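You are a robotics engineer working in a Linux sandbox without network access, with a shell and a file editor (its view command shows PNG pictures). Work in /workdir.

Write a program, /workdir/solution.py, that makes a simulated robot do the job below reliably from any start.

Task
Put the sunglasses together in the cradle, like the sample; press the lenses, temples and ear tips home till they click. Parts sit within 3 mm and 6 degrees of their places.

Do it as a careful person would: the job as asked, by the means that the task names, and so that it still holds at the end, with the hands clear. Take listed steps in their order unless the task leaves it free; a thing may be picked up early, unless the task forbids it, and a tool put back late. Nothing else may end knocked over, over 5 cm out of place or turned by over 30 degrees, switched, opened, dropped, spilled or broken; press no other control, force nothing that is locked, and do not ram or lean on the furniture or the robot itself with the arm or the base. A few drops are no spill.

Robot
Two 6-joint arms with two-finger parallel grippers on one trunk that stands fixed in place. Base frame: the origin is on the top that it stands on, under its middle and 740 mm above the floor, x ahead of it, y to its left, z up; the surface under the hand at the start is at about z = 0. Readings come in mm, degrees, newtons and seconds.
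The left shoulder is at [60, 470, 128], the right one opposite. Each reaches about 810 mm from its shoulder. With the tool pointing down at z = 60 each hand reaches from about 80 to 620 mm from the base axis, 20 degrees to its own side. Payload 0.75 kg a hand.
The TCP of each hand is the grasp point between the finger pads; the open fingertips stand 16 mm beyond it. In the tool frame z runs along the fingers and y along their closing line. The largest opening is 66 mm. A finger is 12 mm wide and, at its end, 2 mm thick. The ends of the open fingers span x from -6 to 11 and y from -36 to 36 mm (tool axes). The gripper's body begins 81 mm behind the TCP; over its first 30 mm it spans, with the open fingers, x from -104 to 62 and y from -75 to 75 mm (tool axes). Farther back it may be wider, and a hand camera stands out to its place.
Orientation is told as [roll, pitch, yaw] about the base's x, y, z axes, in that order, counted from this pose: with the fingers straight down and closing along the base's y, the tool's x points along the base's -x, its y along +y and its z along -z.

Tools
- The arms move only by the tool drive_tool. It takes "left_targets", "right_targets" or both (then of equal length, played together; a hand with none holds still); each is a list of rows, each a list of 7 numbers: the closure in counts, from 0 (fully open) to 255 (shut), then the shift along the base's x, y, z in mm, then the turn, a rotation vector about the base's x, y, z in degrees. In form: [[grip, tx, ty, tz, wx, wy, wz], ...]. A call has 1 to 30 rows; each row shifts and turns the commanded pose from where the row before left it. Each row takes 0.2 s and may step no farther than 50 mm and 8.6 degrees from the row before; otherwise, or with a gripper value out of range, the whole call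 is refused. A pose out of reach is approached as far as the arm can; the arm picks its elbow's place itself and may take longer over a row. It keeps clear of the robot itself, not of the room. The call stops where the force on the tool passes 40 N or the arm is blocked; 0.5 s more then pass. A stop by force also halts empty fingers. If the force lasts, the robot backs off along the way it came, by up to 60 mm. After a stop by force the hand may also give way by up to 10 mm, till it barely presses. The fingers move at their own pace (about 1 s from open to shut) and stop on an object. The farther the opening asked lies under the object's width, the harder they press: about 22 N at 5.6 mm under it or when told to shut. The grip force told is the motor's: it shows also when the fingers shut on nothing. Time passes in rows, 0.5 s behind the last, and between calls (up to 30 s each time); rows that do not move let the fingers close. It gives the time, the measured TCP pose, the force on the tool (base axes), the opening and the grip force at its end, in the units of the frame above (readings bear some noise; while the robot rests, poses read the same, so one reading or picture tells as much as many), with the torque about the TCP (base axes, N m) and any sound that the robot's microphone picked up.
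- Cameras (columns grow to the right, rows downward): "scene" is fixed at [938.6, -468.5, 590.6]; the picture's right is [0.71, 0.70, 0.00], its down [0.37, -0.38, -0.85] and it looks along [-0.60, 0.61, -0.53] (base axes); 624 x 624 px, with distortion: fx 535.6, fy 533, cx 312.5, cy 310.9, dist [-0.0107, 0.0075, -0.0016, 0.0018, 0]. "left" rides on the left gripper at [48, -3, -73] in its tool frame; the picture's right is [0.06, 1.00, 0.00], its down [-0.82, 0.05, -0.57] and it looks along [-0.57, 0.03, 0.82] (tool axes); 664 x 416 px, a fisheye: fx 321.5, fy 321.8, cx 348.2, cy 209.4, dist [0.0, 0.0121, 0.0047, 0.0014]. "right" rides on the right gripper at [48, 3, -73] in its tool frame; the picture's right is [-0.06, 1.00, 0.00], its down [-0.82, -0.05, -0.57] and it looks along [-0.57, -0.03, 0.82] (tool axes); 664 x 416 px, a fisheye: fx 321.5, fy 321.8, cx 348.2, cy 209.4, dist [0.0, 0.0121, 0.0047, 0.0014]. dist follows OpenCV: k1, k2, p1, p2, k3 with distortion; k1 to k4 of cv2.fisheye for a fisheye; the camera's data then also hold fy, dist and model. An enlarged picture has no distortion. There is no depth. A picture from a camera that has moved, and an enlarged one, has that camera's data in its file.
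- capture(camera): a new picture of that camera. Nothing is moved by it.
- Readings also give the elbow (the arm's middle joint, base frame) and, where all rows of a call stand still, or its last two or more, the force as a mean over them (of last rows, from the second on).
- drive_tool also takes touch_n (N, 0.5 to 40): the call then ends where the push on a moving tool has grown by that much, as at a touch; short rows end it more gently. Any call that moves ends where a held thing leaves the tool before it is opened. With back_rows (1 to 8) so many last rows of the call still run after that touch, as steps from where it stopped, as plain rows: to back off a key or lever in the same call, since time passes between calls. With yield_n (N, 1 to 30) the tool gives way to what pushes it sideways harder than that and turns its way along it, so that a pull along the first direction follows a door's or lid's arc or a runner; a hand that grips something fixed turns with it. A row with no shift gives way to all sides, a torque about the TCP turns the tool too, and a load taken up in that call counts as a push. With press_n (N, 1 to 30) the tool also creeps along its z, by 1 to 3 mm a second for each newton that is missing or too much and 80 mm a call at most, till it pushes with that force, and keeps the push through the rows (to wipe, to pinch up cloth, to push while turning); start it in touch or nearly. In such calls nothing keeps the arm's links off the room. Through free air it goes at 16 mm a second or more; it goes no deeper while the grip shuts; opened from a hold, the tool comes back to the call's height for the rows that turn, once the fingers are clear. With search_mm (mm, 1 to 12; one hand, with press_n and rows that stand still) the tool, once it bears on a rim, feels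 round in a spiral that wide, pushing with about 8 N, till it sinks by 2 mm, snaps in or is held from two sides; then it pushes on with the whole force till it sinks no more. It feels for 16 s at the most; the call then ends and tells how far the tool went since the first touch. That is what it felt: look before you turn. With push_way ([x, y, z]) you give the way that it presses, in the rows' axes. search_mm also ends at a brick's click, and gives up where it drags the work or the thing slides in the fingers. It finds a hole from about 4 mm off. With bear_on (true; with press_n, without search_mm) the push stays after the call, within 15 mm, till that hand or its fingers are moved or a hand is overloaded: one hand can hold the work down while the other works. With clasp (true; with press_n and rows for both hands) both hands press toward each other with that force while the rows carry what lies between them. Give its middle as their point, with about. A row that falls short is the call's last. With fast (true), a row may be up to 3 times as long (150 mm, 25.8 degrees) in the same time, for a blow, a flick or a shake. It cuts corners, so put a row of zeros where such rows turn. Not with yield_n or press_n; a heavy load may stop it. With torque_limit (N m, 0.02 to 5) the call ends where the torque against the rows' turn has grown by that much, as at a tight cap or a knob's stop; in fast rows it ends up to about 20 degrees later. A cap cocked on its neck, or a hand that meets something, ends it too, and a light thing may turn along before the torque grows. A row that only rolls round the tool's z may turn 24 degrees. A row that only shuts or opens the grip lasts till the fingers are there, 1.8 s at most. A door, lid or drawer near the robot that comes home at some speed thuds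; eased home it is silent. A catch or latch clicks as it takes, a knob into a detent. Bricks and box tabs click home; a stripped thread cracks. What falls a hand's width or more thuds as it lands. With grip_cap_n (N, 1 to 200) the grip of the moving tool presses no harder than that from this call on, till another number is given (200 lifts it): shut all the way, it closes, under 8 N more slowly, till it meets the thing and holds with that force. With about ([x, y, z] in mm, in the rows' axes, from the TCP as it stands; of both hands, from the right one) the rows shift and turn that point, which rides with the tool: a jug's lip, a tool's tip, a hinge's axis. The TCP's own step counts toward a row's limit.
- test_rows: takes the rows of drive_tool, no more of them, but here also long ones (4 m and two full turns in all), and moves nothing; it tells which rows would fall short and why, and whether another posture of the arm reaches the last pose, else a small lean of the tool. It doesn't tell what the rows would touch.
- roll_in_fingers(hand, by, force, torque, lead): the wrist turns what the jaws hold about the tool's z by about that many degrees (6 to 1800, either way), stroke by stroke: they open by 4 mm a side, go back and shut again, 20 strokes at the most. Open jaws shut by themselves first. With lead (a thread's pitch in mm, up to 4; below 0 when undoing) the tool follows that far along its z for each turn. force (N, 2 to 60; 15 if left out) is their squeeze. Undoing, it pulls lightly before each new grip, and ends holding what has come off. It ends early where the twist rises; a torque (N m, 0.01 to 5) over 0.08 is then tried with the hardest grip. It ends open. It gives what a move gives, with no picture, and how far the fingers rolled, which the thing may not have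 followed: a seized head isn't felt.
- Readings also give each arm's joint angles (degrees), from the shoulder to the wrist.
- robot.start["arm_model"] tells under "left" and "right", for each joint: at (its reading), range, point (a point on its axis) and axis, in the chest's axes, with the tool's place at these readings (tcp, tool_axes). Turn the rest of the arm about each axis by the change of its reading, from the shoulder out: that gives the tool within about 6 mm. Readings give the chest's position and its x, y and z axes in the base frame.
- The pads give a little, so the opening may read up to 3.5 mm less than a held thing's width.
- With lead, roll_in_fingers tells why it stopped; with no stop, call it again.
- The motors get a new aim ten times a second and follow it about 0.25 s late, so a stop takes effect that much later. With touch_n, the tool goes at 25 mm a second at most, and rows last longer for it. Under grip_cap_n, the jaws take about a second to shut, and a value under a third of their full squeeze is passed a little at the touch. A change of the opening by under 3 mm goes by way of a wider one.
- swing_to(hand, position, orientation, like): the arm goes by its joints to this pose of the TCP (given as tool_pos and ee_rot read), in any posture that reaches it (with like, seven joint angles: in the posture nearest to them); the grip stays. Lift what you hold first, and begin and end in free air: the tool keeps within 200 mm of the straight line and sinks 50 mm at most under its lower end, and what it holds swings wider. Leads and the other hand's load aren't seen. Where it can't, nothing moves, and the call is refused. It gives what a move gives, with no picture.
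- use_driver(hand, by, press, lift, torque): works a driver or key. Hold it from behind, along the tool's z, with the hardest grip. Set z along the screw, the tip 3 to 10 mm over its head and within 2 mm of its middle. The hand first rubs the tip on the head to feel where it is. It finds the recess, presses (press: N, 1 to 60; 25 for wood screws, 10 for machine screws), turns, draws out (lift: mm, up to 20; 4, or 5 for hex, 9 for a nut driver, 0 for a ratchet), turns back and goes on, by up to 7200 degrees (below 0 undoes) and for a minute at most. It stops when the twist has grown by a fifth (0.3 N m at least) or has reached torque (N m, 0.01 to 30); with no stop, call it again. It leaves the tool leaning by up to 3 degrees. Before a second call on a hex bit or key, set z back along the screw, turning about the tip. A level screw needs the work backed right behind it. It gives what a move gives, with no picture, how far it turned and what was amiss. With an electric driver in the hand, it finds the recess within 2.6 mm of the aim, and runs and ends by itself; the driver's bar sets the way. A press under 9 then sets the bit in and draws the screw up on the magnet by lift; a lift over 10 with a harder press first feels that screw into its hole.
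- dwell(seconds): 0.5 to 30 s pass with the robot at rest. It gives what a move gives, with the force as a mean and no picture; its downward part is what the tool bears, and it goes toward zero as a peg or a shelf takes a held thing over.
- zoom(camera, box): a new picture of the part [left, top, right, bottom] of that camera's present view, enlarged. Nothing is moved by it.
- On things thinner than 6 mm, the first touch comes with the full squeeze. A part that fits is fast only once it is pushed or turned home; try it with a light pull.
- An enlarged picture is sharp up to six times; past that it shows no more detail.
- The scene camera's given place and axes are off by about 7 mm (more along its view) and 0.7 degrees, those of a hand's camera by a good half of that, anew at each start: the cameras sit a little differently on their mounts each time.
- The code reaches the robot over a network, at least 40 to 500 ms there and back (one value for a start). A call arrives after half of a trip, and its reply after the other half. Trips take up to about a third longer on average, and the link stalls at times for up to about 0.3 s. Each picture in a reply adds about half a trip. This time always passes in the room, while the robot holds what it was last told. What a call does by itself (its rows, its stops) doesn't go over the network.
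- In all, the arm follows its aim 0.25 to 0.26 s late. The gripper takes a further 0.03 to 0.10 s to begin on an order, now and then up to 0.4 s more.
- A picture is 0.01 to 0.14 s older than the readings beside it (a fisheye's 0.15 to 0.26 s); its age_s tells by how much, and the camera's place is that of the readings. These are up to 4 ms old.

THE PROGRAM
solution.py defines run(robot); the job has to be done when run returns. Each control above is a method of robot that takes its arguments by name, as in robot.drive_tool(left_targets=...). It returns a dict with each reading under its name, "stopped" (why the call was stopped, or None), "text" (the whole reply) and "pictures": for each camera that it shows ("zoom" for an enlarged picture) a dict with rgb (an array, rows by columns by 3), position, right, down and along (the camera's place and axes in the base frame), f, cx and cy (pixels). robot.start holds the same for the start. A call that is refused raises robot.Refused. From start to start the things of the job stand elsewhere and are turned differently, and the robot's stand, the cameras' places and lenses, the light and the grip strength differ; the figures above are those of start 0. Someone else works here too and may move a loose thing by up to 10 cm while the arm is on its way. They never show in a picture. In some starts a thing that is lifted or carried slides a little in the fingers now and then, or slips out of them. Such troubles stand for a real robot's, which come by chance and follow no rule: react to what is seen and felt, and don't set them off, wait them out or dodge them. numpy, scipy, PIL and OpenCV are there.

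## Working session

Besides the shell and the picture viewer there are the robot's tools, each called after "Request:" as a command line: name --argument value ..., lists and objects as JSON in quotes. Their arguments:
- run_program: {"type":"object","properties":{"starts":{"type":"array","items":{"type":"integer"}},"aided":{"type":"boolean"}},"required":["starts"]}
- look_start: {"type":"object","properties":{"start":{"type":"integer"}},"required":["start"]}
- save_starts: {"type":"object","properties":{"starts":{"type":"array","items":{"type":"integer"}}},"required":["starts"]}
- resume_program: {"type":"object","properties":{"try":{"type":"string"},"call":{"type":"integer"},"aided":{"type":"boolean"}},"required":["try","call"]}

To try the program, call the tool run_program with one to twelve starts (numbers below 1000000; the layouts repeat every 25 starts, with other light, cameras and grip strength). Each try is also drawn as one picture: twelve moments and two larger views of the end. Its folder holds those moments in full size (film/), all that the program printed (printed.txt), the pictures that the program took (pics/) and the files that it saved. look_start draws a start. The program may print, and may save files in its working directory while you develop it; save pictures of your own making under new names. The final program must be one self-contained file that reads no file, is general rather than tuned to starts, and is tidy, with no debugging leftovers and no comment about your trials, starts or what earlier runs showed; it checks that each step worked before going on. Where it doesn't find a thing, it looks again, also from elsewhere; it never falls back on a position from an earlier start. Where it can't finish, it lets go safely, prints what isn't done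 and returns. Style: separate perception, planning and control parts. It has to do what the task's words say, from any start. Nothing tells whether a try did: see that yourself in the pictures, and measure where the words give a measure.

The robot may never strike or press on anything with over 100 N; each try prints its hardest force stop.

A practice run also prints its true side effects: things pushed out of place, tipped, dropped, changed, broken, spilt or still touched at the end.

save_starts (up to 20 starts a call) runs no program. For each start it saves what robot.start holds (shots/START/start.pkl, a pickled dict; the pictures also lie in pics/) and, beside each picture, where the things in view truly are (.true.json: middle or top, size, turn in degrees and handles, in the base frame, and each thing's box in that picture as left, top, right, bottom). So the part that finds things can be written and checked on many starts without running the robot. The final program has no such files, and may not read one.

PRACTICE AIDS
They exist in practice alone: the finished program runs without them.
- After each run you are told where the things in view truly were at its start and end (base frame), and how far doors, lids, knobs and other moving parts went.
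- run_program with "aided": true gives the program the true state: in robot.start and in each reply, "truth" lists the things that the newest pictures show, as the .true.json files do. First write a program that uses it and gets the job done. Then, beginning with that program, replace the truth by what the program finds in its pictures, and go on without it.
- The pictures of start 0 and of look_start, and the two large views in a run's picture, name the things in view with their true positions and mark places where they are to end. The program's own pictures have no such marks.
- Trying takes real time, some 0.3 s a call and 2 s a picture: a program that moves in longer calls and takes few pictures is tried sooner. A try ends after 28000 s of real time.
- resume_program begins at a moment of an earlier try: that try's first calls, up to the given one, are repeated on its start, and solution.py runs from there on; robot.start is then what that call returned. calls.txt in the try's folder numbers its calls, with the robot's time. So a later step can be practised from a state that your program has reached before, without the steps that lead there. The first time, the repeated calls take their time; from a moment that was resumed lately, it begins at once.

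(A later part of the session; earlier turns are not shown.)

Request:
run_program --starts '[0,1,3,5,6,7]'

```text
start 0: the program ran to its end; ended at 458 s after 348 calls; force stops 0; side effects: none; picture: runs/021_start0/film.png
truly, at the start (base frame, mm): frame cradle middle [418.0, 111.0, 11.0], turned -135.0 degrees; sunglasses frame middle [240.0, -226.0, 20.0], turned -94.0 degrees; left tinted lens middle [354.0, -172.0, 19.0], turned 116.0 degrees; right tinted lens middle [392.0, -252.0, 19.0], turned 116.0 degrees; left temple middle [333.0, 305.0, 62.0], turned 87.0 degrees; right temple middle [337.0, 383.0, 62.0], turned 87.0 degrees; ear tip middle [425.0, 299.0, 41.0], turned 87.0 degrees; ear tip middle [430.0, 379.0, 41.0], turned 87.0 degrees; job tray middle [380.0, 342.0, 14.0], turned 87.0 degrees; mounted sample middle [93.0, 150.0, 90.0], turned 97.0 degrees; job tray middle [333.0, -232.0, 8.0], turned 116.0 degrees
truly, at the end (base frame, mm): frame cradle middle [418.0, 111.0, 11.0], turned -135.0 degrees; sunglasses frame middle [418.0, 110.0, 21.0], turned -133.0 degrees; left tinted lens middle [441.0, 136.0, 19.0], turned -133.0 degrees; right tinted lens middle [394.0, 84.0, 19.0], turned -133.0 degrees; left temple middle [471.0, 153.0, 71.0], turned -134.0 degrees; right temple middle [379.0, 53.0, 71.0], turned -133.0 degrees; ear tip middle [464.0, 157.0, 134.0], turned -134.0 degrees; ear tip middle [376.0, 60.0, 134.0], turned -134.0 degrees; job tray middle [379.0, 341.0, 14.0], turned 87.0 degrees; job tray middle [333.0, -232.0, 8.0], turned 116.0 degrees; mounted sample middle [93.0, 150.0, 90.0], turned 97.0 degrees
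  [310] EXTRA ['heard: pop'] None
END mounted 7 clicks 6 calls 348 real 644 cpu 18

start 1: the program ran to its end; ended at 464 s after 355 calls; force stops 0; side effects: none; picture: runs/021_start1/film.png
truly, at the start (base frame, mm): frame cradle middle [177.0, 9.0, 11.0], turned -57.0 degrees; sunglasses frame middle [-46.0, -279.0, 17.0], turned -14.0 degrees; left tinted lens middle [82.0, -241.0, 19.0], turned 88.0 degrees; right tinted lens middle [79.0, -330.0, 19.0], turned 88.0 degrees; left temple middle [5.0, 255.0, 62.0], turned 65.0 degrees; right temple middle [39.0, 326.0, 62.0], turned 65.0 degrees; ear tip middle [88.0, 215.0, 41.0], turned 65.0 degrees; ear tip middle [123.0, 288.0, 41.0], turned 65.0 degrees; job tray middle [63.0, 271.0, 14.0], turned 65.0 degrees; job tray middle [36.0, -284.0, 8.0], turned 88.0 degrees
truly, at the end (base frame, mm): frame cradle middle [177.0, 9.0, 11.0], turned -57.0 degrees; sunglasses frame middle [178.0, 8.0, 21.0], turned -55.0 degrees; left tinted lens middle [158.0, 37.0, 19.0], turned -54.0 degrees; right tinted lens middle [198.0, -20.0, 19.0], turned -55.0 degrees; left temple middle [148.0, 70.0, 71.0], turned -55.0 degrees; right temple middle [225.0, -41.0, 71.0], turned -55.0 degrees; ear tip middle [143.0, 63.0, 134.0], turned -55.0 degrees; ear tip middle [218.0, -44.0, 134.0], turned -55.0 degrees; job tray middle [62.0, 271.0, 14.0], turned 65.0 degrees; job tray middle [36.0, -284.0, 8.0], turned 88.0 degrees
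  [346] EXTRA ['heard: pop'] None
END mounted 7 clicks 6 calls 355 real 677 cpu 14

start 3: the program ran to its end; ended at 501 s after 365 calls; force stops 0; side effects: none; picture: runs/021_start3/film.png
truly, at the start (base frame, mm): frame cradle middle [212.0, 35.0, 11.0], turned -88.0 degrees; sunglasses frame middle [397.0, -5.0, 7.0], turned 111.0 degrees; left tinted lens middle [319.0, -178.0, 19.0], turned 104.0 degrees; right tinted lens middle [340.0, -264.0, 19.0], turned 104.0 degrees; left temple middle [239.0, 302.0, 62.0], turned 73.0 degrees; right temple middle [262.0, 377.0, 62.0], turned 73.0 degrees; ear tip middle [327.0, 274.0, 41.0], turned 73.0 degrees; ear tip middle [350.0, 351.0, 41.0], turned 73.0 degrees; job tray middle [294.0, 326.0, 14.0], turned 73.0 degrees; job tray middle [286.0, -231.0, 8.0], turned 104.0 degrees; mounted sample middle [56.0, 162.0, 90.0], turned 102.0 degrees
truly, at the end (base frame, mm): frame cradle middle [212.0, 35.0, 11.0], turned -88.0 degrees; sunglasses frame middle [212.0, 34.0, 21.0], turned -88.0 degrees; left tinted lens middle [210.0, 69.0, 19.0], turned -87.0 degrees; right tinted lens middle [213.0, -1.0, 19.0], turned -87.0 degrees; left temple middle [219.0, 102.0, 71.0], turned -88.0 degrees; right temple middle [224.0, -33.0, 71.0], turned -88.0 degrees; ear tip middle [212.0, 100.0, 134.0], turned -90.0 degrees; ear tip middle [217.0, -31.0, 134.0], turned -88.0 degrees; job tray middle [293.0, 327.0, 14.0], turned 73.0 degrees; job tray middle [286.0, -231.0, 8.0], turned 104.0 degrees
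  [356] EXTRA ['heard: pop'] None
END mounted 7 clicks 6 calls 365 real 704 cpu 12

start 5: the program ran to its end; ended at 423 s after 410 calls; force stops 0; side effects: sun temple left on the floor; sun tip left on the floor; picture: runs/021_start5/film.png
truly, at the start (base frame, mm): frame cradle middle [427.0, -57.0, 11.0], turned -170.0 degrees; sunglasses frame middle [224.0, -402.0, 18.0], turned 69.0 degrees; left tinted lens middle [352.0, -257.0, 19.0], turned 102.0 degrees; right tinted lens middle [370.0, -344.0, 19.0], turned 102.0 degrees; left temple middle [325.0, 181.0, 62.0], turned 80.0 degrees; right temple middle [338.0, 258.0, 62.0], turned 80.0 degrees; ear tip middle [415.0, 164.0, 41.0], turned 80.0 degrees; ear tip middle [429.0, 243.0, 41.0], turned 80.0 degrees; job tray middle [376.0, 212.0, 14.0], turned 80.0 degrees; job tray middle [317.0, -309.0, 8.0], turned 102.0 degrees; mounted sample middle [63.0, -175.0, 90.0], turned 117.0 degrees
truly, at the end (base frame, mm): frame cradle middle [427.0, -57.0, 11.0], turned -170.0 degrees; sunglasses frame middle [427.0, -57.0, 21.0], turned -168.0 degrees; left tinted lens middle [445.0, -51.0, 26.0], turned -171.0 degrees; right tinted lens middle [393.0, -64.0, 19.0], turned -168.0 degrees; left temple middle [543.0, -91.0, -734.0], turned 122.0 degrees; right temple middle [363.0, -81.0, 71.0], turned -169.0 degrees; ear tip middle [596.0, -56.0, -735.0], turned 117.0 degrees; ear tip middle [428.0, 243.0, 41.0], turned 80.0 degrees; job tray middle [317.0, -309.0, 8.0], turned 102.0 degrees; job tray middle [374.0, 212.0, 14.0], turned 80.0 degrees; face cloth middle [192.0, 708.0, 19.0], its own corners [[146.0, 809.0, 3.0], [139.0, 672.0, 6.0], [229.0, 580.0, 3.0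], [269.0, 760.0, 4.0]], 32% lying open
  [329] EXTRA ['heard: pop'] None
left ear tip: it does not click
left ear tip: it has slid in the fingers
left ear tip: a place is out of the left arm's reach
Stopped: no arm can take the left ear tip to its seat. Not mounted: left ear tip, right ear tip
  [408] EXTRA ['heard: pop, thud, thud'] None
END mounted 5 clicks 3 calls 410 real 701 cpu 13

start 6: the program ran to its end; ended at 413 s after 352 calls; force stops 0; side effects: none; picture: runs/021_start6/film.png
truly, at the start (base frame, mm): frame cradle middle [191.0, 71.0, 11.0], turned 76.0 degrees; sunglasses frame middle [212.0, 249.0, 17.0], turned -168.0 degrees; left tinted lens middle [90.0, 265.0, 19.0], turned -90.0 degrees; right tinted lens middle [90.0, 354.0, 19.0], turned -90.0 degrees; left temple middle [141.0, -206.0, 62.0], turned -75.0 degrees; right temple middle [162.0, -281.0, 62.0], turned -75.0 degrees; ear tip middle [52.0, -229.0, 41.0], turned -75.0 degrees; ear tip middle [73.0, -306.0, 41.0], turned -75.0 degrees; mounted sample middle [395.0, -73.0, 90.0], turned -105.0 degrees; job tray middle [135.0, 309.0, 8.0], turned -90.0 degrees; job tray middle [108.0, -255.0, 14.0], turned -75.0 degrees
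truly, at the end (base frame, mm): frame cradle middle [191.0, 71.0, 11.0], turned 76.0 degrees; sunglasses frame middle [190.0, 70.0, 21.0], turned 76.0 degrees; left tinted lens middle [181.0, 37.0, 19.0], turned 75.0 degrees; right tinted lens middle [199.0, 104.0, 19.0], turned 77.0 degrees; left temple middle [163.0, 7.0, 71.0], turned 75.0 degrees; right temple middle [197.0, 139.0, 71.0], turned 76.0 degrees; ear tip middle [171.0, 8.0, 134.0], turned 76.0 degrees; ear tip middle [203.0, 134.0, 134.0], turned 75.0 degrees; job tray middle [135.0, 309.0, 8.0], turned -90.0 degrees; job tray middle [109.0, -255.0, 14.0], turned -75.0 degrees; face cloth middle [258.0, -758.0, 19.0], its own corners [[304.0, -859.0, 3.0], [311.0, -722.0, 6.0], [221.0, -630.0, 3.0], [181.0, -810.0, 4.0]], 32% lying open; mounted sample middle [395.0, -73.0, 90.0], turned -105.0 degrees; lens towel middle [439.0, -754.0, 14.0], its own corners [[399.0, -726.0, 4.0], [375.0, -671.0, 22.0], [562.0, -745.0, 1.0], [469.0, -865.0, 4.0]], 37% lying open
right lens: it has slid in the fingers
  [312] EXTRA ['heard: pop'] None
END mounted 7 clicks 6 calls 352 real 618 cpu 15

start 7: the program ran to its end; ended at 358 s after 322 calls; force stops 0; side effects: none; picture: runs/021_start7/film.png
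truly, at the start (base frame, mm): frame cradle middle [436.0, 48.0, 11.0], turned -60.0 degrees; sunglasses frame middle [264.0, -3.0, 7.0], turned 85.0 degrees; left tinted lens middle [423.0, -291.0, 19.0], turned 78.0 degrees; right tinted lens middle [404.0, -378.0, 19.0], turned 78.0 degrees; left temple middle [380.0, 256.0, 62.0], turned 99.0 degrees; right temple middle [367.0, 334.0, 62.0], turned 99.0 degrees; ear tip middle [471.0, 270.0, 41.0], turned 99.0 degrees; ear tip middle [458.0, 349.0, 41.0], turned 99.0 degrees; job tray middle [418.0, 302.0, 14.0], turned 99.0 degrees; mounted sample middle [131.0, -144.0, 90.0], turned 101.0 degrees; job tray middle [370.0, -325.0, 8.0], turned 78.0 degrees
truly, at the end (base frame, mm): frame cradle middle [436.0, 48.0, 11.0], turned -60.0 degrees; sunglasses frame middle [434.0, 47.0, 24.0], turned -57.0 degrees; left tinted lens middle [415.0, 75.0, 23.0], turned -55.0 degrees; right tinted lens middle [453.0, 17.0, 23.0], turned -57.0 degrees; left temple middle [379.0, 255.0, 62.0], turned 99.0 degrees; right temple middle [487.0, 0.0, 72.0], turned -58.0 degrees; ear tip middle [470.0, 269.0, 41.0], turned 99.0 degrees; ear tip middle [458.0, 348.0, 41.0], turned 99.0 degrees; job tray middle [370.0, -325.0, 8.0], turned 78.0 degrees; job tray middle [417.0, 301.0, 14.0], turned 99.0 degrees; mounted sample middle [131.0, -144.0, 90.0], turned 101.0 degrees; face cloth middle [242.0, 758.0, 19.0], its own corners [[196.0, 859.0, 3.0], [189.0, 722.0, 6.0], [279.0, 630.0, 3.0], [319.0, 810.0, 4.0]], 32% lying open
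  [264] EXTRA ['stopped in row 1 (left hand): the held thing left the tool; the commanded pose is now the measured one'] stopped in row 1 (left hand): the held thing left the tool; the commanded pose is now the measured one
right temple: the left arm stopped: stopped in row 1 (left hand): the held thing left the tool; the commanded pose is now the measured one
Stopped: no arm can take the right temple to its seat. Not mounted: left temple, right temple, left ear tip, right ear tip
END mounted 3 clicks 3 calls 322 real 523 cpu 27
```

```bash
cd /workdir; ls; wc -l src/*.py dev/*.py; cat dev/build.sh
```

```text
dev
pics
runs
shots
solution.py
src
start0
   115 src/a_geometry.py
    99 src/a_shape.py
    88 src/b_robot.py
   184 src/c_things.py
   221 src/d_edges.py
    46 src/d_search.py
    65 src/e_belief.py
   113 src/f_world.py
   151 src/g_eyes.py
   249 src/h_plan.py
   144 src/k_arm.py
   320 src/m_job.py
    22 dev/aid.py
    83 dev/b_robot_old.py
    54 dev/ba.py
    77 dev/ctl0.py
   128 dev/d_edges_old.py
    39 dev/e1.py
    26 dev/e2.py
    37 dev/e3.py
    43 dev/explib.py
    69 dev/fitlib.py
    64 dev/h.py
    35 dev/kin.py
    21 dev/lib1.py
    29 dev/lib2.py
    17 dev/mont.py
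    19 dev/p1.py
    14 dev/p2.py
    20 dev/plot.py
    42 dev/shapes0.py
    36 dev/shapes1.py
     2 dev/sub.py
    12 dev/x1.py
    22 dev/x2.py
    23 dev/x3.py
    47 dev/xlib.py
  2776 total
#!/bin/bash
cd /workdir; cat src/*.py dev/aid.py dev/h.py "$@" > solution.py; python3 -c "import ast;ast.parse(open('/workdir/solution.py').read())"
```

```bash
cd /workdir; cat src/m_job.py
```

```text
# ======================================================================================
# Control: the job.
# ======================================================================================

class Changed(Trouble):
    """Things are no longer as the plan took them to be."""


class GiveUp(Exception):
    """The job cannot be finished."""


class Job:
    """Mounts the parts one by one, and tries again where a step has not worked."""

    TRIES = 12
    SURVEY = [(280, 330), (400, 90), (270, 190), (160, 130), (150, 280), (0, 240)]
    SECOND_SURVEY = [(380, 400), (400, 200), (300, 40), (180, 30), (80, 180), (-40, 330), (-60, 160)]
    FEELING = [(0, 0), (0, 0), (0, 1.3), (0, -1.3), (0.9, 0), (-0.9, 0), (0, 2.6), (0, -2.6)]

    def __init__(self, robot):
        self.world = World(robot.start)
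        self.eyes = Eyes(robot, self.world)
        self.arms = {side: Arm(robot, self.world, side) for side in SIDES}
        self.mounted, self.lost = [], []

    def run(self):
        try:
            self.prepare()
            for kind in ("frame", "lens", "temple", "ear tip"):
                names = [name for name, part in PARTS.items() if part.kind == kind and name not in self.mounted]
                for name in sorted(names, key=self.remoteness, reverse=True):
                    self.mount(name)
        except (Trouble, GiveUp) as trouble:
            print(f"Stopped: {trouble}. Not mounted:", ", ".join(name for name in PARTS if name not in self.mounted))
        for arm in self.arms.values():
            with contextlib.suppress(Trouble):
                self.empty_hand(arm)
                arm.park()

    def use(self, side):
        """An arm, with the other one out of its way."""
        self.arms[OTHER_SIDE[side]].park()
        return self.arms[side]

    def nearer_side(self, name):
        return SIDES[int(self.world.pose(name)[1, 3] < 0)]

    def remoteness(self, name):
        """Of two seats, the one farther from the arm is filled first, so that the hand need not reach over the other."""
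        return norm(self.world.locate(PARTS[name].seat)[:3, 3] - self.world.linkages[self.nearer_side(name)].shoulder)

    # Finding things.

    def prepare(self):
        """Find the things, and learn by them how the arms' readings err."""
        self.eyes.search("scene", ["sample"], 0.6)
        for arm in self.arms.values():
            arm.aim[1] -= 4 * DEG
            arm.anchor()
        for arm in self.arms.values():
            arm.park()
            for opening in (20, 50):
                arm.open_to(opening)
                self.eyes.look_at_fingers(arm.side)
            arm.open_to(FULL_OPENING)
        missing = [name for name in ("sample", "frame", "lens tray", "temple tray", "cradle") if name not in self.world.parents]
        missing = self.survey(missing, self.SURVEY, 0.7)
        if set(missing) - {"sample"}:
            missing = self.survey(missing, self.SECOND_SURVEY + self.SURVEY, 0.5)
        if set(missing) - {"sample"}:
            raise GiveUp("not found: " + ", ".join(missing))
        for side in SIDES:
            self.visit(side, "cradle")
            if not missing and side == self.nearer_side("sample") and self.face(side, self.world.pose("sample")[:2, 3], 340):
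                self.eyes.search(side, ["sample"], 0.6)

    def face(self, side, target, height):
        """Take a hand's camera over a point of the table. Tells whether it got there."""
        q = viewpoint(self.world, side, target, height)
        if q is not None:
            with contextlib.suppress(Trouble):
                self.use(side).travel(q)
                return True
        return False

    def survey(self, names, targets, least_score):
        """Look over each arm's half of the table. Tells which things are still missing."""
        for (side, way), (x, y) in itertools.product(zip(SIDES, (1, -1)), targets):
            if names and self.face(side, (x, y * way), 340):
                found = self.eyes.search(side, names, least_score)
                names = [name for name in names if name not in found]
        return names

    def seek(self, name):
        """Look for a thing, near its last place first, then everywhere."""
        last, side = self.world.pose(name)[:2, 3], self.nearer_side(name)
        near = [last, *disc(*last, 90, 4)]
        far = [np.array((x, y * way)) for x, y in self.SURVEY + self.SECOND_SURVEY for way in (1, -1)]
        sides = sorted((side, OTHER_SIDE[side]), key=lambda side: bool(self.world.load(side)))
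        views = [(side, target) for side in sides for target in near]
        views += [(SIDES[int(target[1] < 0)], target) for target in sorted(far, key=lambda target: norm(target - last))]
        for side, target in views:
            if self.face(side, target, 280):
                if not self.world.load(side):
                    self.arms[side].open_to(FULL_OPENING)
                if self.eyes.search(side, [name], 0.55):
                    return side
        raise GiveUp(f"the {name} is not found")

    def find_again(self, name):
        """Look for what a thing was on, and then for the thing itself."""
        root = self.world.root(name)
        side = self.seek(root)
        if name != root and name not in self.mounted and self.face(side, self.world.pose(name)[:2, 3], 230):
            if not self.eyes.track(side, name):
                self.seek(name)

    def visit(self, side, name):
        """Look at a thing from above if this arm does not know its place well."""
        if self.eyes.unsureness(side, name) > 4 and self.face(side, self.world.pose(name)[:2, 3], 230):
            if not self.eyes.track(side, name):
                self.find_again(name)

    def see(self, side, name, points=None, margin=10.0):
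        if not self.eyes.track(side, name, points, margin):
            self.lost.append(name)
            raise Changed(f"the {name} is not seen where it was")

    # Handling parts.

    def mount(self, name):
        failed = []
        for _ in range(self.TRIES):
            while self.lost:
                self.find_again(self.lost.pop())
            if self.world.parents[name] not in SIDES:
                self.visit(self.nearer_side(name), name)
            transfer = Planner(self.world, name, failed).next_transfer()
            if transfer is None:
                raise GiveUp(f"no arm can take the {name} to its seat")
            print('TRANSFER', name, transfer.side, round(transfer.grip.width, 1), round(np.arcsin(-transfer.grip.tool[2, 0]) / DEG), round(transfer.cost, 2), transfer.goal.parent)  # DEV
            try:
                if self.move(self.use(transfer.side), transfer):
                    self.mounted.append(name)
                    return
            except Trouble as trouble:
                print(f"{name}: {trouble}")
                failed += [] if isinstance(trouble, Changed) else [transfer]
                self.draw_back(self.arms[transfer.side], transfer)
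        raise GiveUp(f"the {name} would not go in")

    def move(self, arm, transfer):
        """Carry out a transfer. Tells whether the part is mounted by it."""
        world, name, clicks = self.world, transfer.name, self.world.clicks
        if not world.load(arm.side):
            self.take(arm, transfer)
        if not any(self.lower(arm, transfer, offset) for offset in self.FEELING):
            raise Trouble("it does not go into its place")
        kind = PARTS[name].kind if transfer.goal is PARTS[name].seat else None
        if kind in ("temple", "ear tip"):
            self.press_held(arm, transfer, clicks)
        else:
            self.release(arm, transfer, spread((1.2, 1.2, 0.3), (0.5, 0.5, 2)) if kind else spread(1.5, 3))
        if kind == "lens":
            self.press_lens(arm, name, clicks)
        arm.glide(backed(arm.tool, transfer.retreat))
        with contextlib.suppress(Changed) if world.clicks > clicks else contextlib.nullcontext():
            self.see(arm.side, "frame" if kind == "lens" else name)
        if kind == "frame" and norm(difference(world.belief.poses[name], transfer.goal.pose) / spread((3, 3, 1.5), (2, 1.2, 5))) > 1:
            raise Trouble("it does not lie flat between the pegs")
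        return kind is not None

    def draw_back(self, arm, transfer):
        """Get a hand clear after a trouble, with the part if it still holds it."""
        world, name = self.world, transfer.name
        near = norm(difference(arm.tool, world.pose(name) @ transfer.grip.tool)[:3])
        if world.load(arm.side) and world.openings[arm.side] < transfer.grip.width - 4:
            world.lay(name, shifted(resting_poses(name)[0], world.pose(name)[:3, 3] * (1, 1, 0)))
            self.lost.append(name)
        with contextlib.suppress(Trouble):
            if not world.load(arm.side):
                arm.open_to(max(world.openings[arm.side], transfer.grip.width + 10), relaxing=True)
                arm.glide(backed(arm.tool, max(transfer.retreat - near, 5)))
        with contextlib.suppress(Trouble):
            arm.glide(shifted(arm.tool, Z * 30), 5)

    def empty_hand(self, arm):
        transfer = self.world.load(arm.side) and Planner(self.world, self.world.load(arm.side)).put_down()
        if transfer:
            self.move(self.use(arm.side), transfer)
        arm.open_to(FULL_OPENING if self.world.load(arm.side) else self.world.openings[arm.side])

    def widest(self, arm, transfer, q):
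        """How far there is room to open round a part."""
        room = Room(self.world, arm.side, [transfer.name], other_arm=False)
        gaps = {opening: min(room.gaps(q, opening)[0], 3) for opening in transfer.grip.width + np.array([17, 13, 9, 6])}
        return next(opening for opening, gap in gaps.items() if gap > max(gaps.values()) - 0.7)

    def take(self, arm, transfer):
        world, name, side = self.world, transfer.name, arm.side

        def grasp():
            return world.pose(name) @ transfer.grip.tool

        self.visit(side, name)
        arm.open_to(self.widest(arm, transfer, arm.posture(grasp())))
        arm.travel(arm.posture(backed(grasp(), transfer.retreat)))
        self.see(side, name, margin=20)
        arm.glide(backed(grasp(), transfer.retreat - 12))
        arm.glide(backed(grasp(), 14))
        self.see(side, name)
        arm.settle(carry(backed(grasp(), 5), FINGERTIP), FINGERTIP, (1.5, 1.5, 2.5))
        if not arm.settle(carry(grasp(), FINGERTIP), FINGERTIP, (1.8, 1.8, 0.9)):
            raise Trouble("the fingers did not get round it")
        arm.open_to(0)
        print('   width', world.openings[side])  # DEV
        if not -4 < world.openings[side] - transfer.grip.width < 2.5:
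            raise Trouble("the fingers missed it")
        world.attach(name, side)
        give = spread((0.3, 1, 0.2), (2, 0.7, 2)) if PARTS[name].kind == "temple" else spread((0.7, 1.5, 0.4), (2, 2, 4))
        world.belief.loosen(name, give, transfer.grip.tool @ pose(None, FINGERTIP))
        arm.glide(shifted(arm.tool, Z * (transfer.origin.depth + 25)), 5)
        if not self.eyes.look(side, name).found:
            self.see_load(arm, transfer)

    def above(self, transfer, height):
        """The tool's pose with its load at a height over the goal."""
        return shifted(self.world.locate(transfer.goal), Z * height) @ inverse(self.world.belief.poses[transfer.name])

    def see_load(self, arm, transfer):
        self.eyes.look_at_load(arm.side)
        if self.world.openings[arm.side] < transfer.grip.width - 4:
            raise Changed("it has slipped out of the fingers")
        if norm(difference(inverse(self.world.belief.poses[transfer.name]), transfer.grip.tool) / spread(5, 7)) > 1:
            raise Changed("it has slid in the fingers")

    def see_goal(self, arm, transfer):
        if transfer.goal is PARTS[transfer.name].seat:
            near = (None, 5) if transfer.name == "frame" else (self.world.locate(transfer.goal)[None, :3, 3], 45)
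            self.see(arm.side, transfer.goal.parent, *near)

    def lower(self, arm, transfer, offset):
        """Bring a held part over its place and lower it into it. Where it lands on the rim, lift it again."""
        world, goal = self.world, transfer.goal
        arm.travel(arm.posture(self.above(transfer, goal.depth + 35)))
        self.see_load(arm, transfer)
        self.see_goal(arm, transfer)
        arm.glide(self.above(transfer, goal.depth + 9))
        self.see_goal(arm, transfer)
        engaged, play = max(0.6 * goal.depth, 2.5), 1.1 if 0 < goal.depth < 4 else 4.0
        nose, spot = world.belief.poses[transfer.name][:3, 3], carry(world.locate(goal), (*offset, 0))
        for _ in range(3):
            arm.settle(spot + Z * (goal.depth + 2.5), nose, (0.6, 0.6, 1.6))
            for deeper in (0, 1.5, 3, 5):
                arm.nudge(spot + Z * (min(engaged, goal.depth - 1) - 1.5 - deeper) - carry(arm.tool, nose), nose, may_touch=True)
                miss = carry(arm.tool, nose) - spot
                print('   lower', offset, miss.round(2))  # DEV
                strayed = norm(miss[:2]) > 1 and deeper == 0 and miss[2] > goal.depth - 2
                if miss[2] < engaged or strayed:
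                    break
            if miss[2] < engaged and norm(miss[:2]) < play:
                return True
            for rise in (3, 4, 6):
                if carry(arm.tool, nose)[2] < spot[2] + goal.depth + 1:
                    arm.nudge(Z * (spot[2] + goal.depth + rise - carry(arm.tool, nose)[2]), nose, may_touch=True)
            if not strayed:
                break
        self.unsettle()
        arm.glide(self.above(transfer, goal.depth + 35))
        return False

    def unsettle(self):
        """The cradle and the frame in it may have been pushed a little."""
        self.world.belief.loosen("cradle", spread((0.3, 0.3, 0), (0, 0, 0.15)))
        if self.world.parents["frame"] == "cradle":
            self.world.belief.loosen("frame", spread((0.6, 0.6, 0.05), (0.1, 0.05, 0.5)))

    def press(self, arm, spot, point, clicks):
        """Push harder and harder till a click has been heard."""
        for force in (2, 5, 8, 12, 16, 20):
            arm.push(spot, point, force)
            print('   press', force, (carry(arm.tool, point) - spot).round(2))  # DEV
            if self.world.clicks > clicks:
                return
        arm.relax()
        raise Trouble("it does not click")

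    def press_held(self, arm, transfer, clicks):
        """Press a held part home and let go while pressing. If it pops out again, grip and press it anew."""
        nose = self.world.belief.poses[transfer.name][:3, 3]
        for _ in range(4):
            arm.open_to(0)
            self.press(arm, self.world.locate(transfer.goal)[:3, 3], nose, clicks)
            self.release(arm, transfer, spread(0.3, 0.7))
            if self.world.clicks > clicks:
                return
            arm.settle(self.world.locate(transfer.goal)[:3, 3], nose, (0.8, 0.8, 3))
            nose = carry(inverse(arm.tool), self.world.locate(transfer.goal)[:3, 3])
        raise Trouble("it pops out again")

    def release(self, arm, transfer, doubt):
        arm.open_to(self.widest(arm, transfer, arm.joints), relaxing=True)
        self.world.put(transfer.name, transfer.goal.parent, transfer.goal.pose, doubt)
        self.unsettle()

    def press_lens(self, arm, name, clicks):
        spot = carry(self.world.pose(name), Z * LENS_THICKNESS)
        corner = FINGERTIP - X * FINGERTIP_HALF_WIDTH * np.tanh(20 * arm.tool[2, 0])
        arm.glide(shifted(arm.tool, Z * 16))
        arm.open_to(0)
        arm.settle(spot + Z * 5, corner, (2, 2, 2))
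        self.press(arm, spot, corner, clicks)
        arm.relax()
        arm.glide(shifted(arm.tool, Z * 12))
        arm.open_to(FULL_OPENING - 10)


def run(robot):
    Job(robot).run()
```

```bash
cd /workdir; cat src/a_geometry.py src/a_shape.py src/b_robot.py
```

```text
import contextlib
import functools
import itertools
import re
from dataclasses import dataclass, replace

import cv2
import numpy as np
from scipy.spatial import ConvexHull
from scipy.spatial.transform import Rotation

# ======================================================================================
# Geometry. Lengths are in mm, angles in radians, poses are 4 x 4 matrices.
# ======================================================================================

DEG = np.pi / 180
X, Y, Z = np.eye(3)


def turn(vector):
    """Rotation matrix of a rotation vector."""
    return cv2.Rodrigues(np.asarray(vector, float))[0]


def turn_vector(matrix):
    """Rotation vector of a rotation matrix."""
    skew = np.array([matrix[2, 1] - matrix[1, 2], matrix[0, 2] - matrix[2, 0], matrix[1, 0] - matrix[0, 1]]) / 2
    sine, cosine = norm(skew), (matrix[0, 0] + matrix[1, 1] + matrix[2, 2] - 1) / 2
    if cosine < -0.9:
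        return Rotation.from_matrix(matrix[:3, :3]).as_rotvec()
    return skew if sine < 1e-9 else skew * np.arctan2(sine, cosine) / sine


def pose(rotation=None, position=None):
    result = np.eye(4)
    if rotation is not None:
        result[:3, :3] = rotation
    if position is not None:
        result[:3, 3] = position
    return result


def flat_pose(x, y, z, yaw):
    return pose(turn(Z * yaw), (x, y, z))


def inverse(frame):
    return pose(frame[:3, :3].T, -frame[:3, :3].T @ frame[:3, 3])


def carry(frame, points):
    """Points given in a frame, in that frame's parent."""
    return np.asarray(points, float) @ frame[:3, :3].T + frame[:3, 3]


def shifted(frame, shift):
    return pose(frame[:3, :3], frame[:3, 3] + shift)


def backed(frame, distance):
    """The frame drawn back along its own z."""
    return shifted(frame, -distance * frame[:3, 2])


def nudged(frame, twist):
    """The frame shifted and turned along its own axes."""
    return frame @ pose(turn(twist[3:]), twist[:3])


def difference(goal, frame):
    """Shift and turn, in the parent's axes, that take a frame to a goal."""
    return np.r_[goal[:3, 3] - frame[:3, 3], turn_vector(goal[:3, :3] @ frame[:3, :3].T)]


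def adjoint(frame):
    """Takes a small shift and turn along a frame's own axes to its parent's."""
    result = np.zeros((6, 6))
    result[:3, :3] = result[3:, 3:] = frame[:3, :3]
    x, y, z = frame[:3, 3]
    result[:3, 3:] = np.array([[0, -z, y], [z, 0, -x], [-y, x, 0]]) @ frame[:3, :3]
    return result


def spread(shift, degrees):
    """Standard deviations of a pose."""
    return np.r_[np.broadcast_to(shift, 3), np.broadcast_to(degrees, 3) * DEG]


def norm(vector):
    return float(np.sqrt(np.dot(vector, vector)))


def unit(vectors):
    return vectors / np.maximum(np.linalg.norm(vectors, axis=-1, keepdims=True), 1e-12)


def facing(direction):
    """Some axes whose z runs along a direction."""
    along = unit(direction)
    across = unit(np.cross(along, np.eye(3)[np.abs(along).argmin()]))
    return np.c_[across, np.cross(along, across), along]


def wrapped(angle):
    return (angle + np.pi) % (2 * np.pi) - np.pi


def yaw_of(frame):
    return np.arctan2(frame[1, 0], frame[0, 0])


def tilt_of(frame):
    return np.arccos(np.clip(frame[2, 2], -1, 1))


PLAIN, RED, GREEN, GOLD, BLACK, STEEL, STROKE, HOLLOW = range(8)


class Shape:
    """A body made of convex solids, each given as its corners and its colour."""

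    def __init__(self, solids):
        self.solids = list(solids)
        self.points = np.vstack([corners for corners, _ in solids])
        self.colours = np.array([colour for _, colour in solids])
        self.centres = np.array([(corners.min(0) + corners.max(0)) / 2 for corners, _ in solids])
        self.radii = np.array([norm(np.ptp(corners, axis=0)) / 2 for corners, _ in solids])
        planes, ends, sides, owners, first = [], [], [], [], 0
        for number, (corners, _) in enumerate(solids):
            hull = ConvexHull(corners)
            faces = np.c_[np.repeat(np.arange(hull.nsimplex), 3), hull.neighbors.ravel()]
            normals = hull.equations[faces, :3]
            sharp = (faces[:, 0] < faces[:, 1]) & (normals.prod(1).sum(1) < 0.99999)
            ends.append(first + hull.simplices[:, [1, 2, 2, 0, 0, 1]].reshape(-1, 2)[sharp])
            sides.append(normals[sharp])
            owners += [number] * sharp.sum()
            planes.append(np.unique(hull.equations.round(5), axis=0))
            first += len(corners)
        self.planes = np.array([np.resize(rows, (max(map(len, planes)), 4)) for rows in planes], np.float32)
        self.edge_ends, self.edge_sides, self.edge_owners = np.vstack(ends), np.vstack(sides), np.array(owners)

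    def coloured(self):
        """The corners of those solids that pictures are searched for."""
        return np.vstack([corners for corners, colour in self.solids if colour != PLAIN])

    def cloud(self):
        """Points along the edges, some 3 mm apart."""
        ends = self.points[self.edge_ends]
        points = np.vstack([np.linspace(first, last, int(norm(last - first) / 3) + 2) for first, last in ends])
        points = points[np.argsort(-points[:, 2])]
        return points[np.unique(np.round(points / 2.5), axis=0, return_index=True)[1]]

    def distances(self, points):
        """How far at least each point is from the body."""
        return (self.planes[..., :3] @ points.T.astype(np.float32) + self.planes[..., 3:]).max(1).min(0)

    def hits(self, eye, rays):
        """The rays that meet a solid, that solid, and how far from the eye."""
        offsets = self.centres - eye
        ray, solid = np.nonzero((offsets ** 2).sum(1) - (rays @ offsets.T) ** 2 < self.radii ** 2)
        closing = 1e-9 - (self.planes[solid, :, :3] @ rays[ray, :, None].astype(np.float32))[..., 0]
        crossing = (self.planes @ np.r_[eye, 1].astype(np.float32))[solid] / closing
        enter = np.where(closing > 0, crossing, 0).max(1)
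        hit = enter < np.where(closing < 0, crossing, np.inf).min(1)
        return ray[hit], solid[hit], enter[hit]


def box(x, y, z):
    return np.array([(a, b, c) for a in x for b in y for c in z], float)


def stack(*layers):
    """Corners of the solid through flat outlines, each given with its height."""
    return np.vstack([np.c_[outline, np.full(len(outline), height)] for outline, height in layers])


def disc(x, y, radius, corners=16):
    angles = np.arange(corners) * 2 * np.pi / corners
    return np.c_[x + radius * np.cos(angles), y + radius * np.sin(angles)]


def rounded(centres, radius, corners=7):
    """Outline at a distance round a convex polygon."""
    sides = np.roll(centres, -1, 0) - centres
    last = np.arctan2(-sides[:, 0], sides[:, 1])
    first = np.roll(last, 1)
    angles = first[:, None] + ((last - first) % (2 * np.pi))[:, None] * np.linspace(0, 1, corners)
    return (np.array(centres)[:, None] + radius * np.stack([np.cos(angles), np.sin(angles)], -1)).reshape(-1, 2)


def oblong(x, y, half_x, half_y, radius=0.0):
    corners = np.array([(1, 1), (-1, 1), (-1, -1), (1, -1)]) * (half_x - radius, half_y - radius) + (x, y)
    return rounded(corners, radius, 4) if radius else corners


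def ring(inner, outer, bottom, top, colour):
    pieces = [np.vstack([inner[[i - 1, i]], outer[[i - 1, i]]]) for i in range(len(inner))]
    return [(stack((piece, bottom), (piece, top)), colour) for piece in pieces]


def mirrored(solids):
    return [(corners * (-1, 1, 1), colour) for corners, colour in solids]


def paired(solids):
    return solids + mirrored(solids)


def moved(frame, solids):
    return [(carry(frame, corners), colour) for corners, colour in solids]


# ======================================================================================
# Models: the robot.
# ======================================================================================

SIDES = ("left", "right")
OTHER_SIDE = {"left": "right", "right": "left"}
UPPER_ARM = np.array([59.55, 0.0, 300.0])
FOREARM, HAND_LENGTH = 300.0, 199.7
TOOL_DOWN = np.diag([-1.0, 1.0, -1.0])
FULL_OPENING = 66.0
FINGERTIP, FINGERTIP_HALF_WIDTH = np.array([3.5, 0.0, 16.15]), 5.0
HAND_BODY = Shape([(corners, PLAIN) for corners in (
    box((-26, 26), (-75, 75), (-112, -81)), box((-32, 32), (-38, 38), (-215, -112)),
    box((-104, -26), (-26, 26), (-138, -81)), box((26, 64), (-15, 15), (-100, -66)))])
FOREARM_BODY = Shape([(box((-FOREARM, 20), (-35, 35), (-25, 25)), PLAIN)])
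MAST_BALLS = np.array([(-0.3 * max(z - 70, 0), 0, z, np.interp(z, (55, 110), (55, 26))) for z in range(15, 640, 20)])


@functools.cache
def fingers(opening):
    tip = [(-1.5, -0.13, 16.0), (8.4, -0.02, 16.37), (-1.5, 1.7, 15.8), (8.4, 1.7, 16.17)]
    root = [(-21.8, 5.6, -40), (22, 5.6, -40), (-12, 28.9, -40), (18.56, 28.9, -40)]
    wedge, foot = np.array(tip + root), np.vstack([root, box((-26, 26), (5, 33), (-50, -81))])
    return Shape([((corners + Y * opening / 2) * (1, way, 1), colour)
                  for corners, colour in ((wedge, BLACK), (foot, PLAIN)) for way in (1, -1)])


JAWS = Shape([(fingers(FULL_OPENING).points[:16], PLAIN)])


class Linkage:
    """Kinematics of one arm as its readings tell them. Its six joints turn about z, y, y, x, y and x."""

    AXES = np.array([Z, Y, Y, X, Y, X])
    STRAIGHT_AHEAD = np.array([0, 0, np.pi / 2, 0, 0, 0])
    LINKS = [pose(), pose(None, UPPER_ARM), pose(None, X * FOREARM), pose(), pose(),
             pose(turn(Y * np.pi / 2), X * HAND_LENGTH)]

    def __init__(self, start, side):
        model, used = start["arm_model"][side], [0, 1, 3, 4, 5, 6]
        self.side = side
        self.shoulder = np.array(model["point"][1]) + Z * round(start["chest position"][2])
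        self.signs = np.where(self.AXES[:, 1] == 1, 1, np.sign(model["axis"][0][2]))
        self.limits = np.sort(np.array(model["range"])[used] * self.signs[:, None], 1) * DEG

    def steps(self, q):
        """From each joint to the next, and from the last to the tool."""
        return [pose(turn(axis * angle)) @ link for axis, angle, link in zip(self.AXES, q - self.STRAIGHT_AHEAD, self.LINKS)]

    def frames(self, q):
        """The poses of the six joints and of the tool."""
        return np.array(list(itertools.accumulate(self.steps(q), np.matmul, initial=pose(None, self.shoulder))))

    def tool(self, q):
        return self.frames(q)[6]

    def jacobian(self, q, point=(0, 0, 0)):
        """Shift of a point given in the tool's frame, and the tool's turn, for each joint's radian."""
        frames = self.frames(q)
        spin = np.einsum("jab,jb->ja", frames[:6, :3, :3], self.AXES)
        return np.vstack([np.cross(spin, carry(frames[6], point) - frames[:6, :3, 3]).T, spin.T])

    def solve(self, tool, near=None):
        """Joint angles for a tool pose, elbow up; None if it is too far."""
        reach = tool[:3, 3] - tool[:3, 2] * HAND_LENGTH - self.shoulder
        span, upper = norm(reach), norm(UPPER_ARM)
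        if not 50 < span < upper + FOREARM:
            return None
        lean = np.arctan2(np.hypot(reach[0], reach[1]), reach[2])
        waist = np.arctan2(reach[1], reach[0])
        lift = lean - np.arccos((span ** 2 + upper ** 2 - FOREARM ** 2) / (2 * span * upper))
        lift -= np.arctan2(UPPER_ARM[0], UPPER_ARM[2])
        slope = lean + np.arccos((span ** 2 + FOREARM ** 2 - upper ** 2) / (2 * span * FOREARM))
        wrist = (turn(Z * waist) @ turn(Y * (slope - np.pi / 2))).T @ tool[:3, :3] @ self.LINKS[5][:3, :3].T
        q = np.array([waist, lift, slope - lift, np.arctan2(wrist[1, 0], -wrist[2, 0]),
                      np.arccos(np.clip(wrist[0, 0], -1, 1)), np.arctan2(wrist[0, 1], wrist[0, 2])])
        return q if near is None else near + wrapped(q - near)

    def read(self, reply):
        """Joint angles of a reply; the tool's pose gives them more finely than their own readings."""
        rotation = Rotation.from_euler("xyz", reply[self.side + "_ee_rot"], degrees=True).as_matrix()
        tool = pose(rotation @ TOOL_DOWN, reply[self.side + "_tool_pos"])
        q = np.delete(reply[self.side + "_joint angles"], 2) * DEG * self.signs
        weights = np.r_[np.full(3, 1 / 0.06), np.full(9, 1 / (0.04 * DEG))]
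        system = np.vstack([self.jacobian(q), np.eye(6)]) * weights[:, None]
        return q + np.linalg.lstsq(system, np.r_[difference(tool, self.tool(q)), np.zeros(6)] * weights)[0]
```

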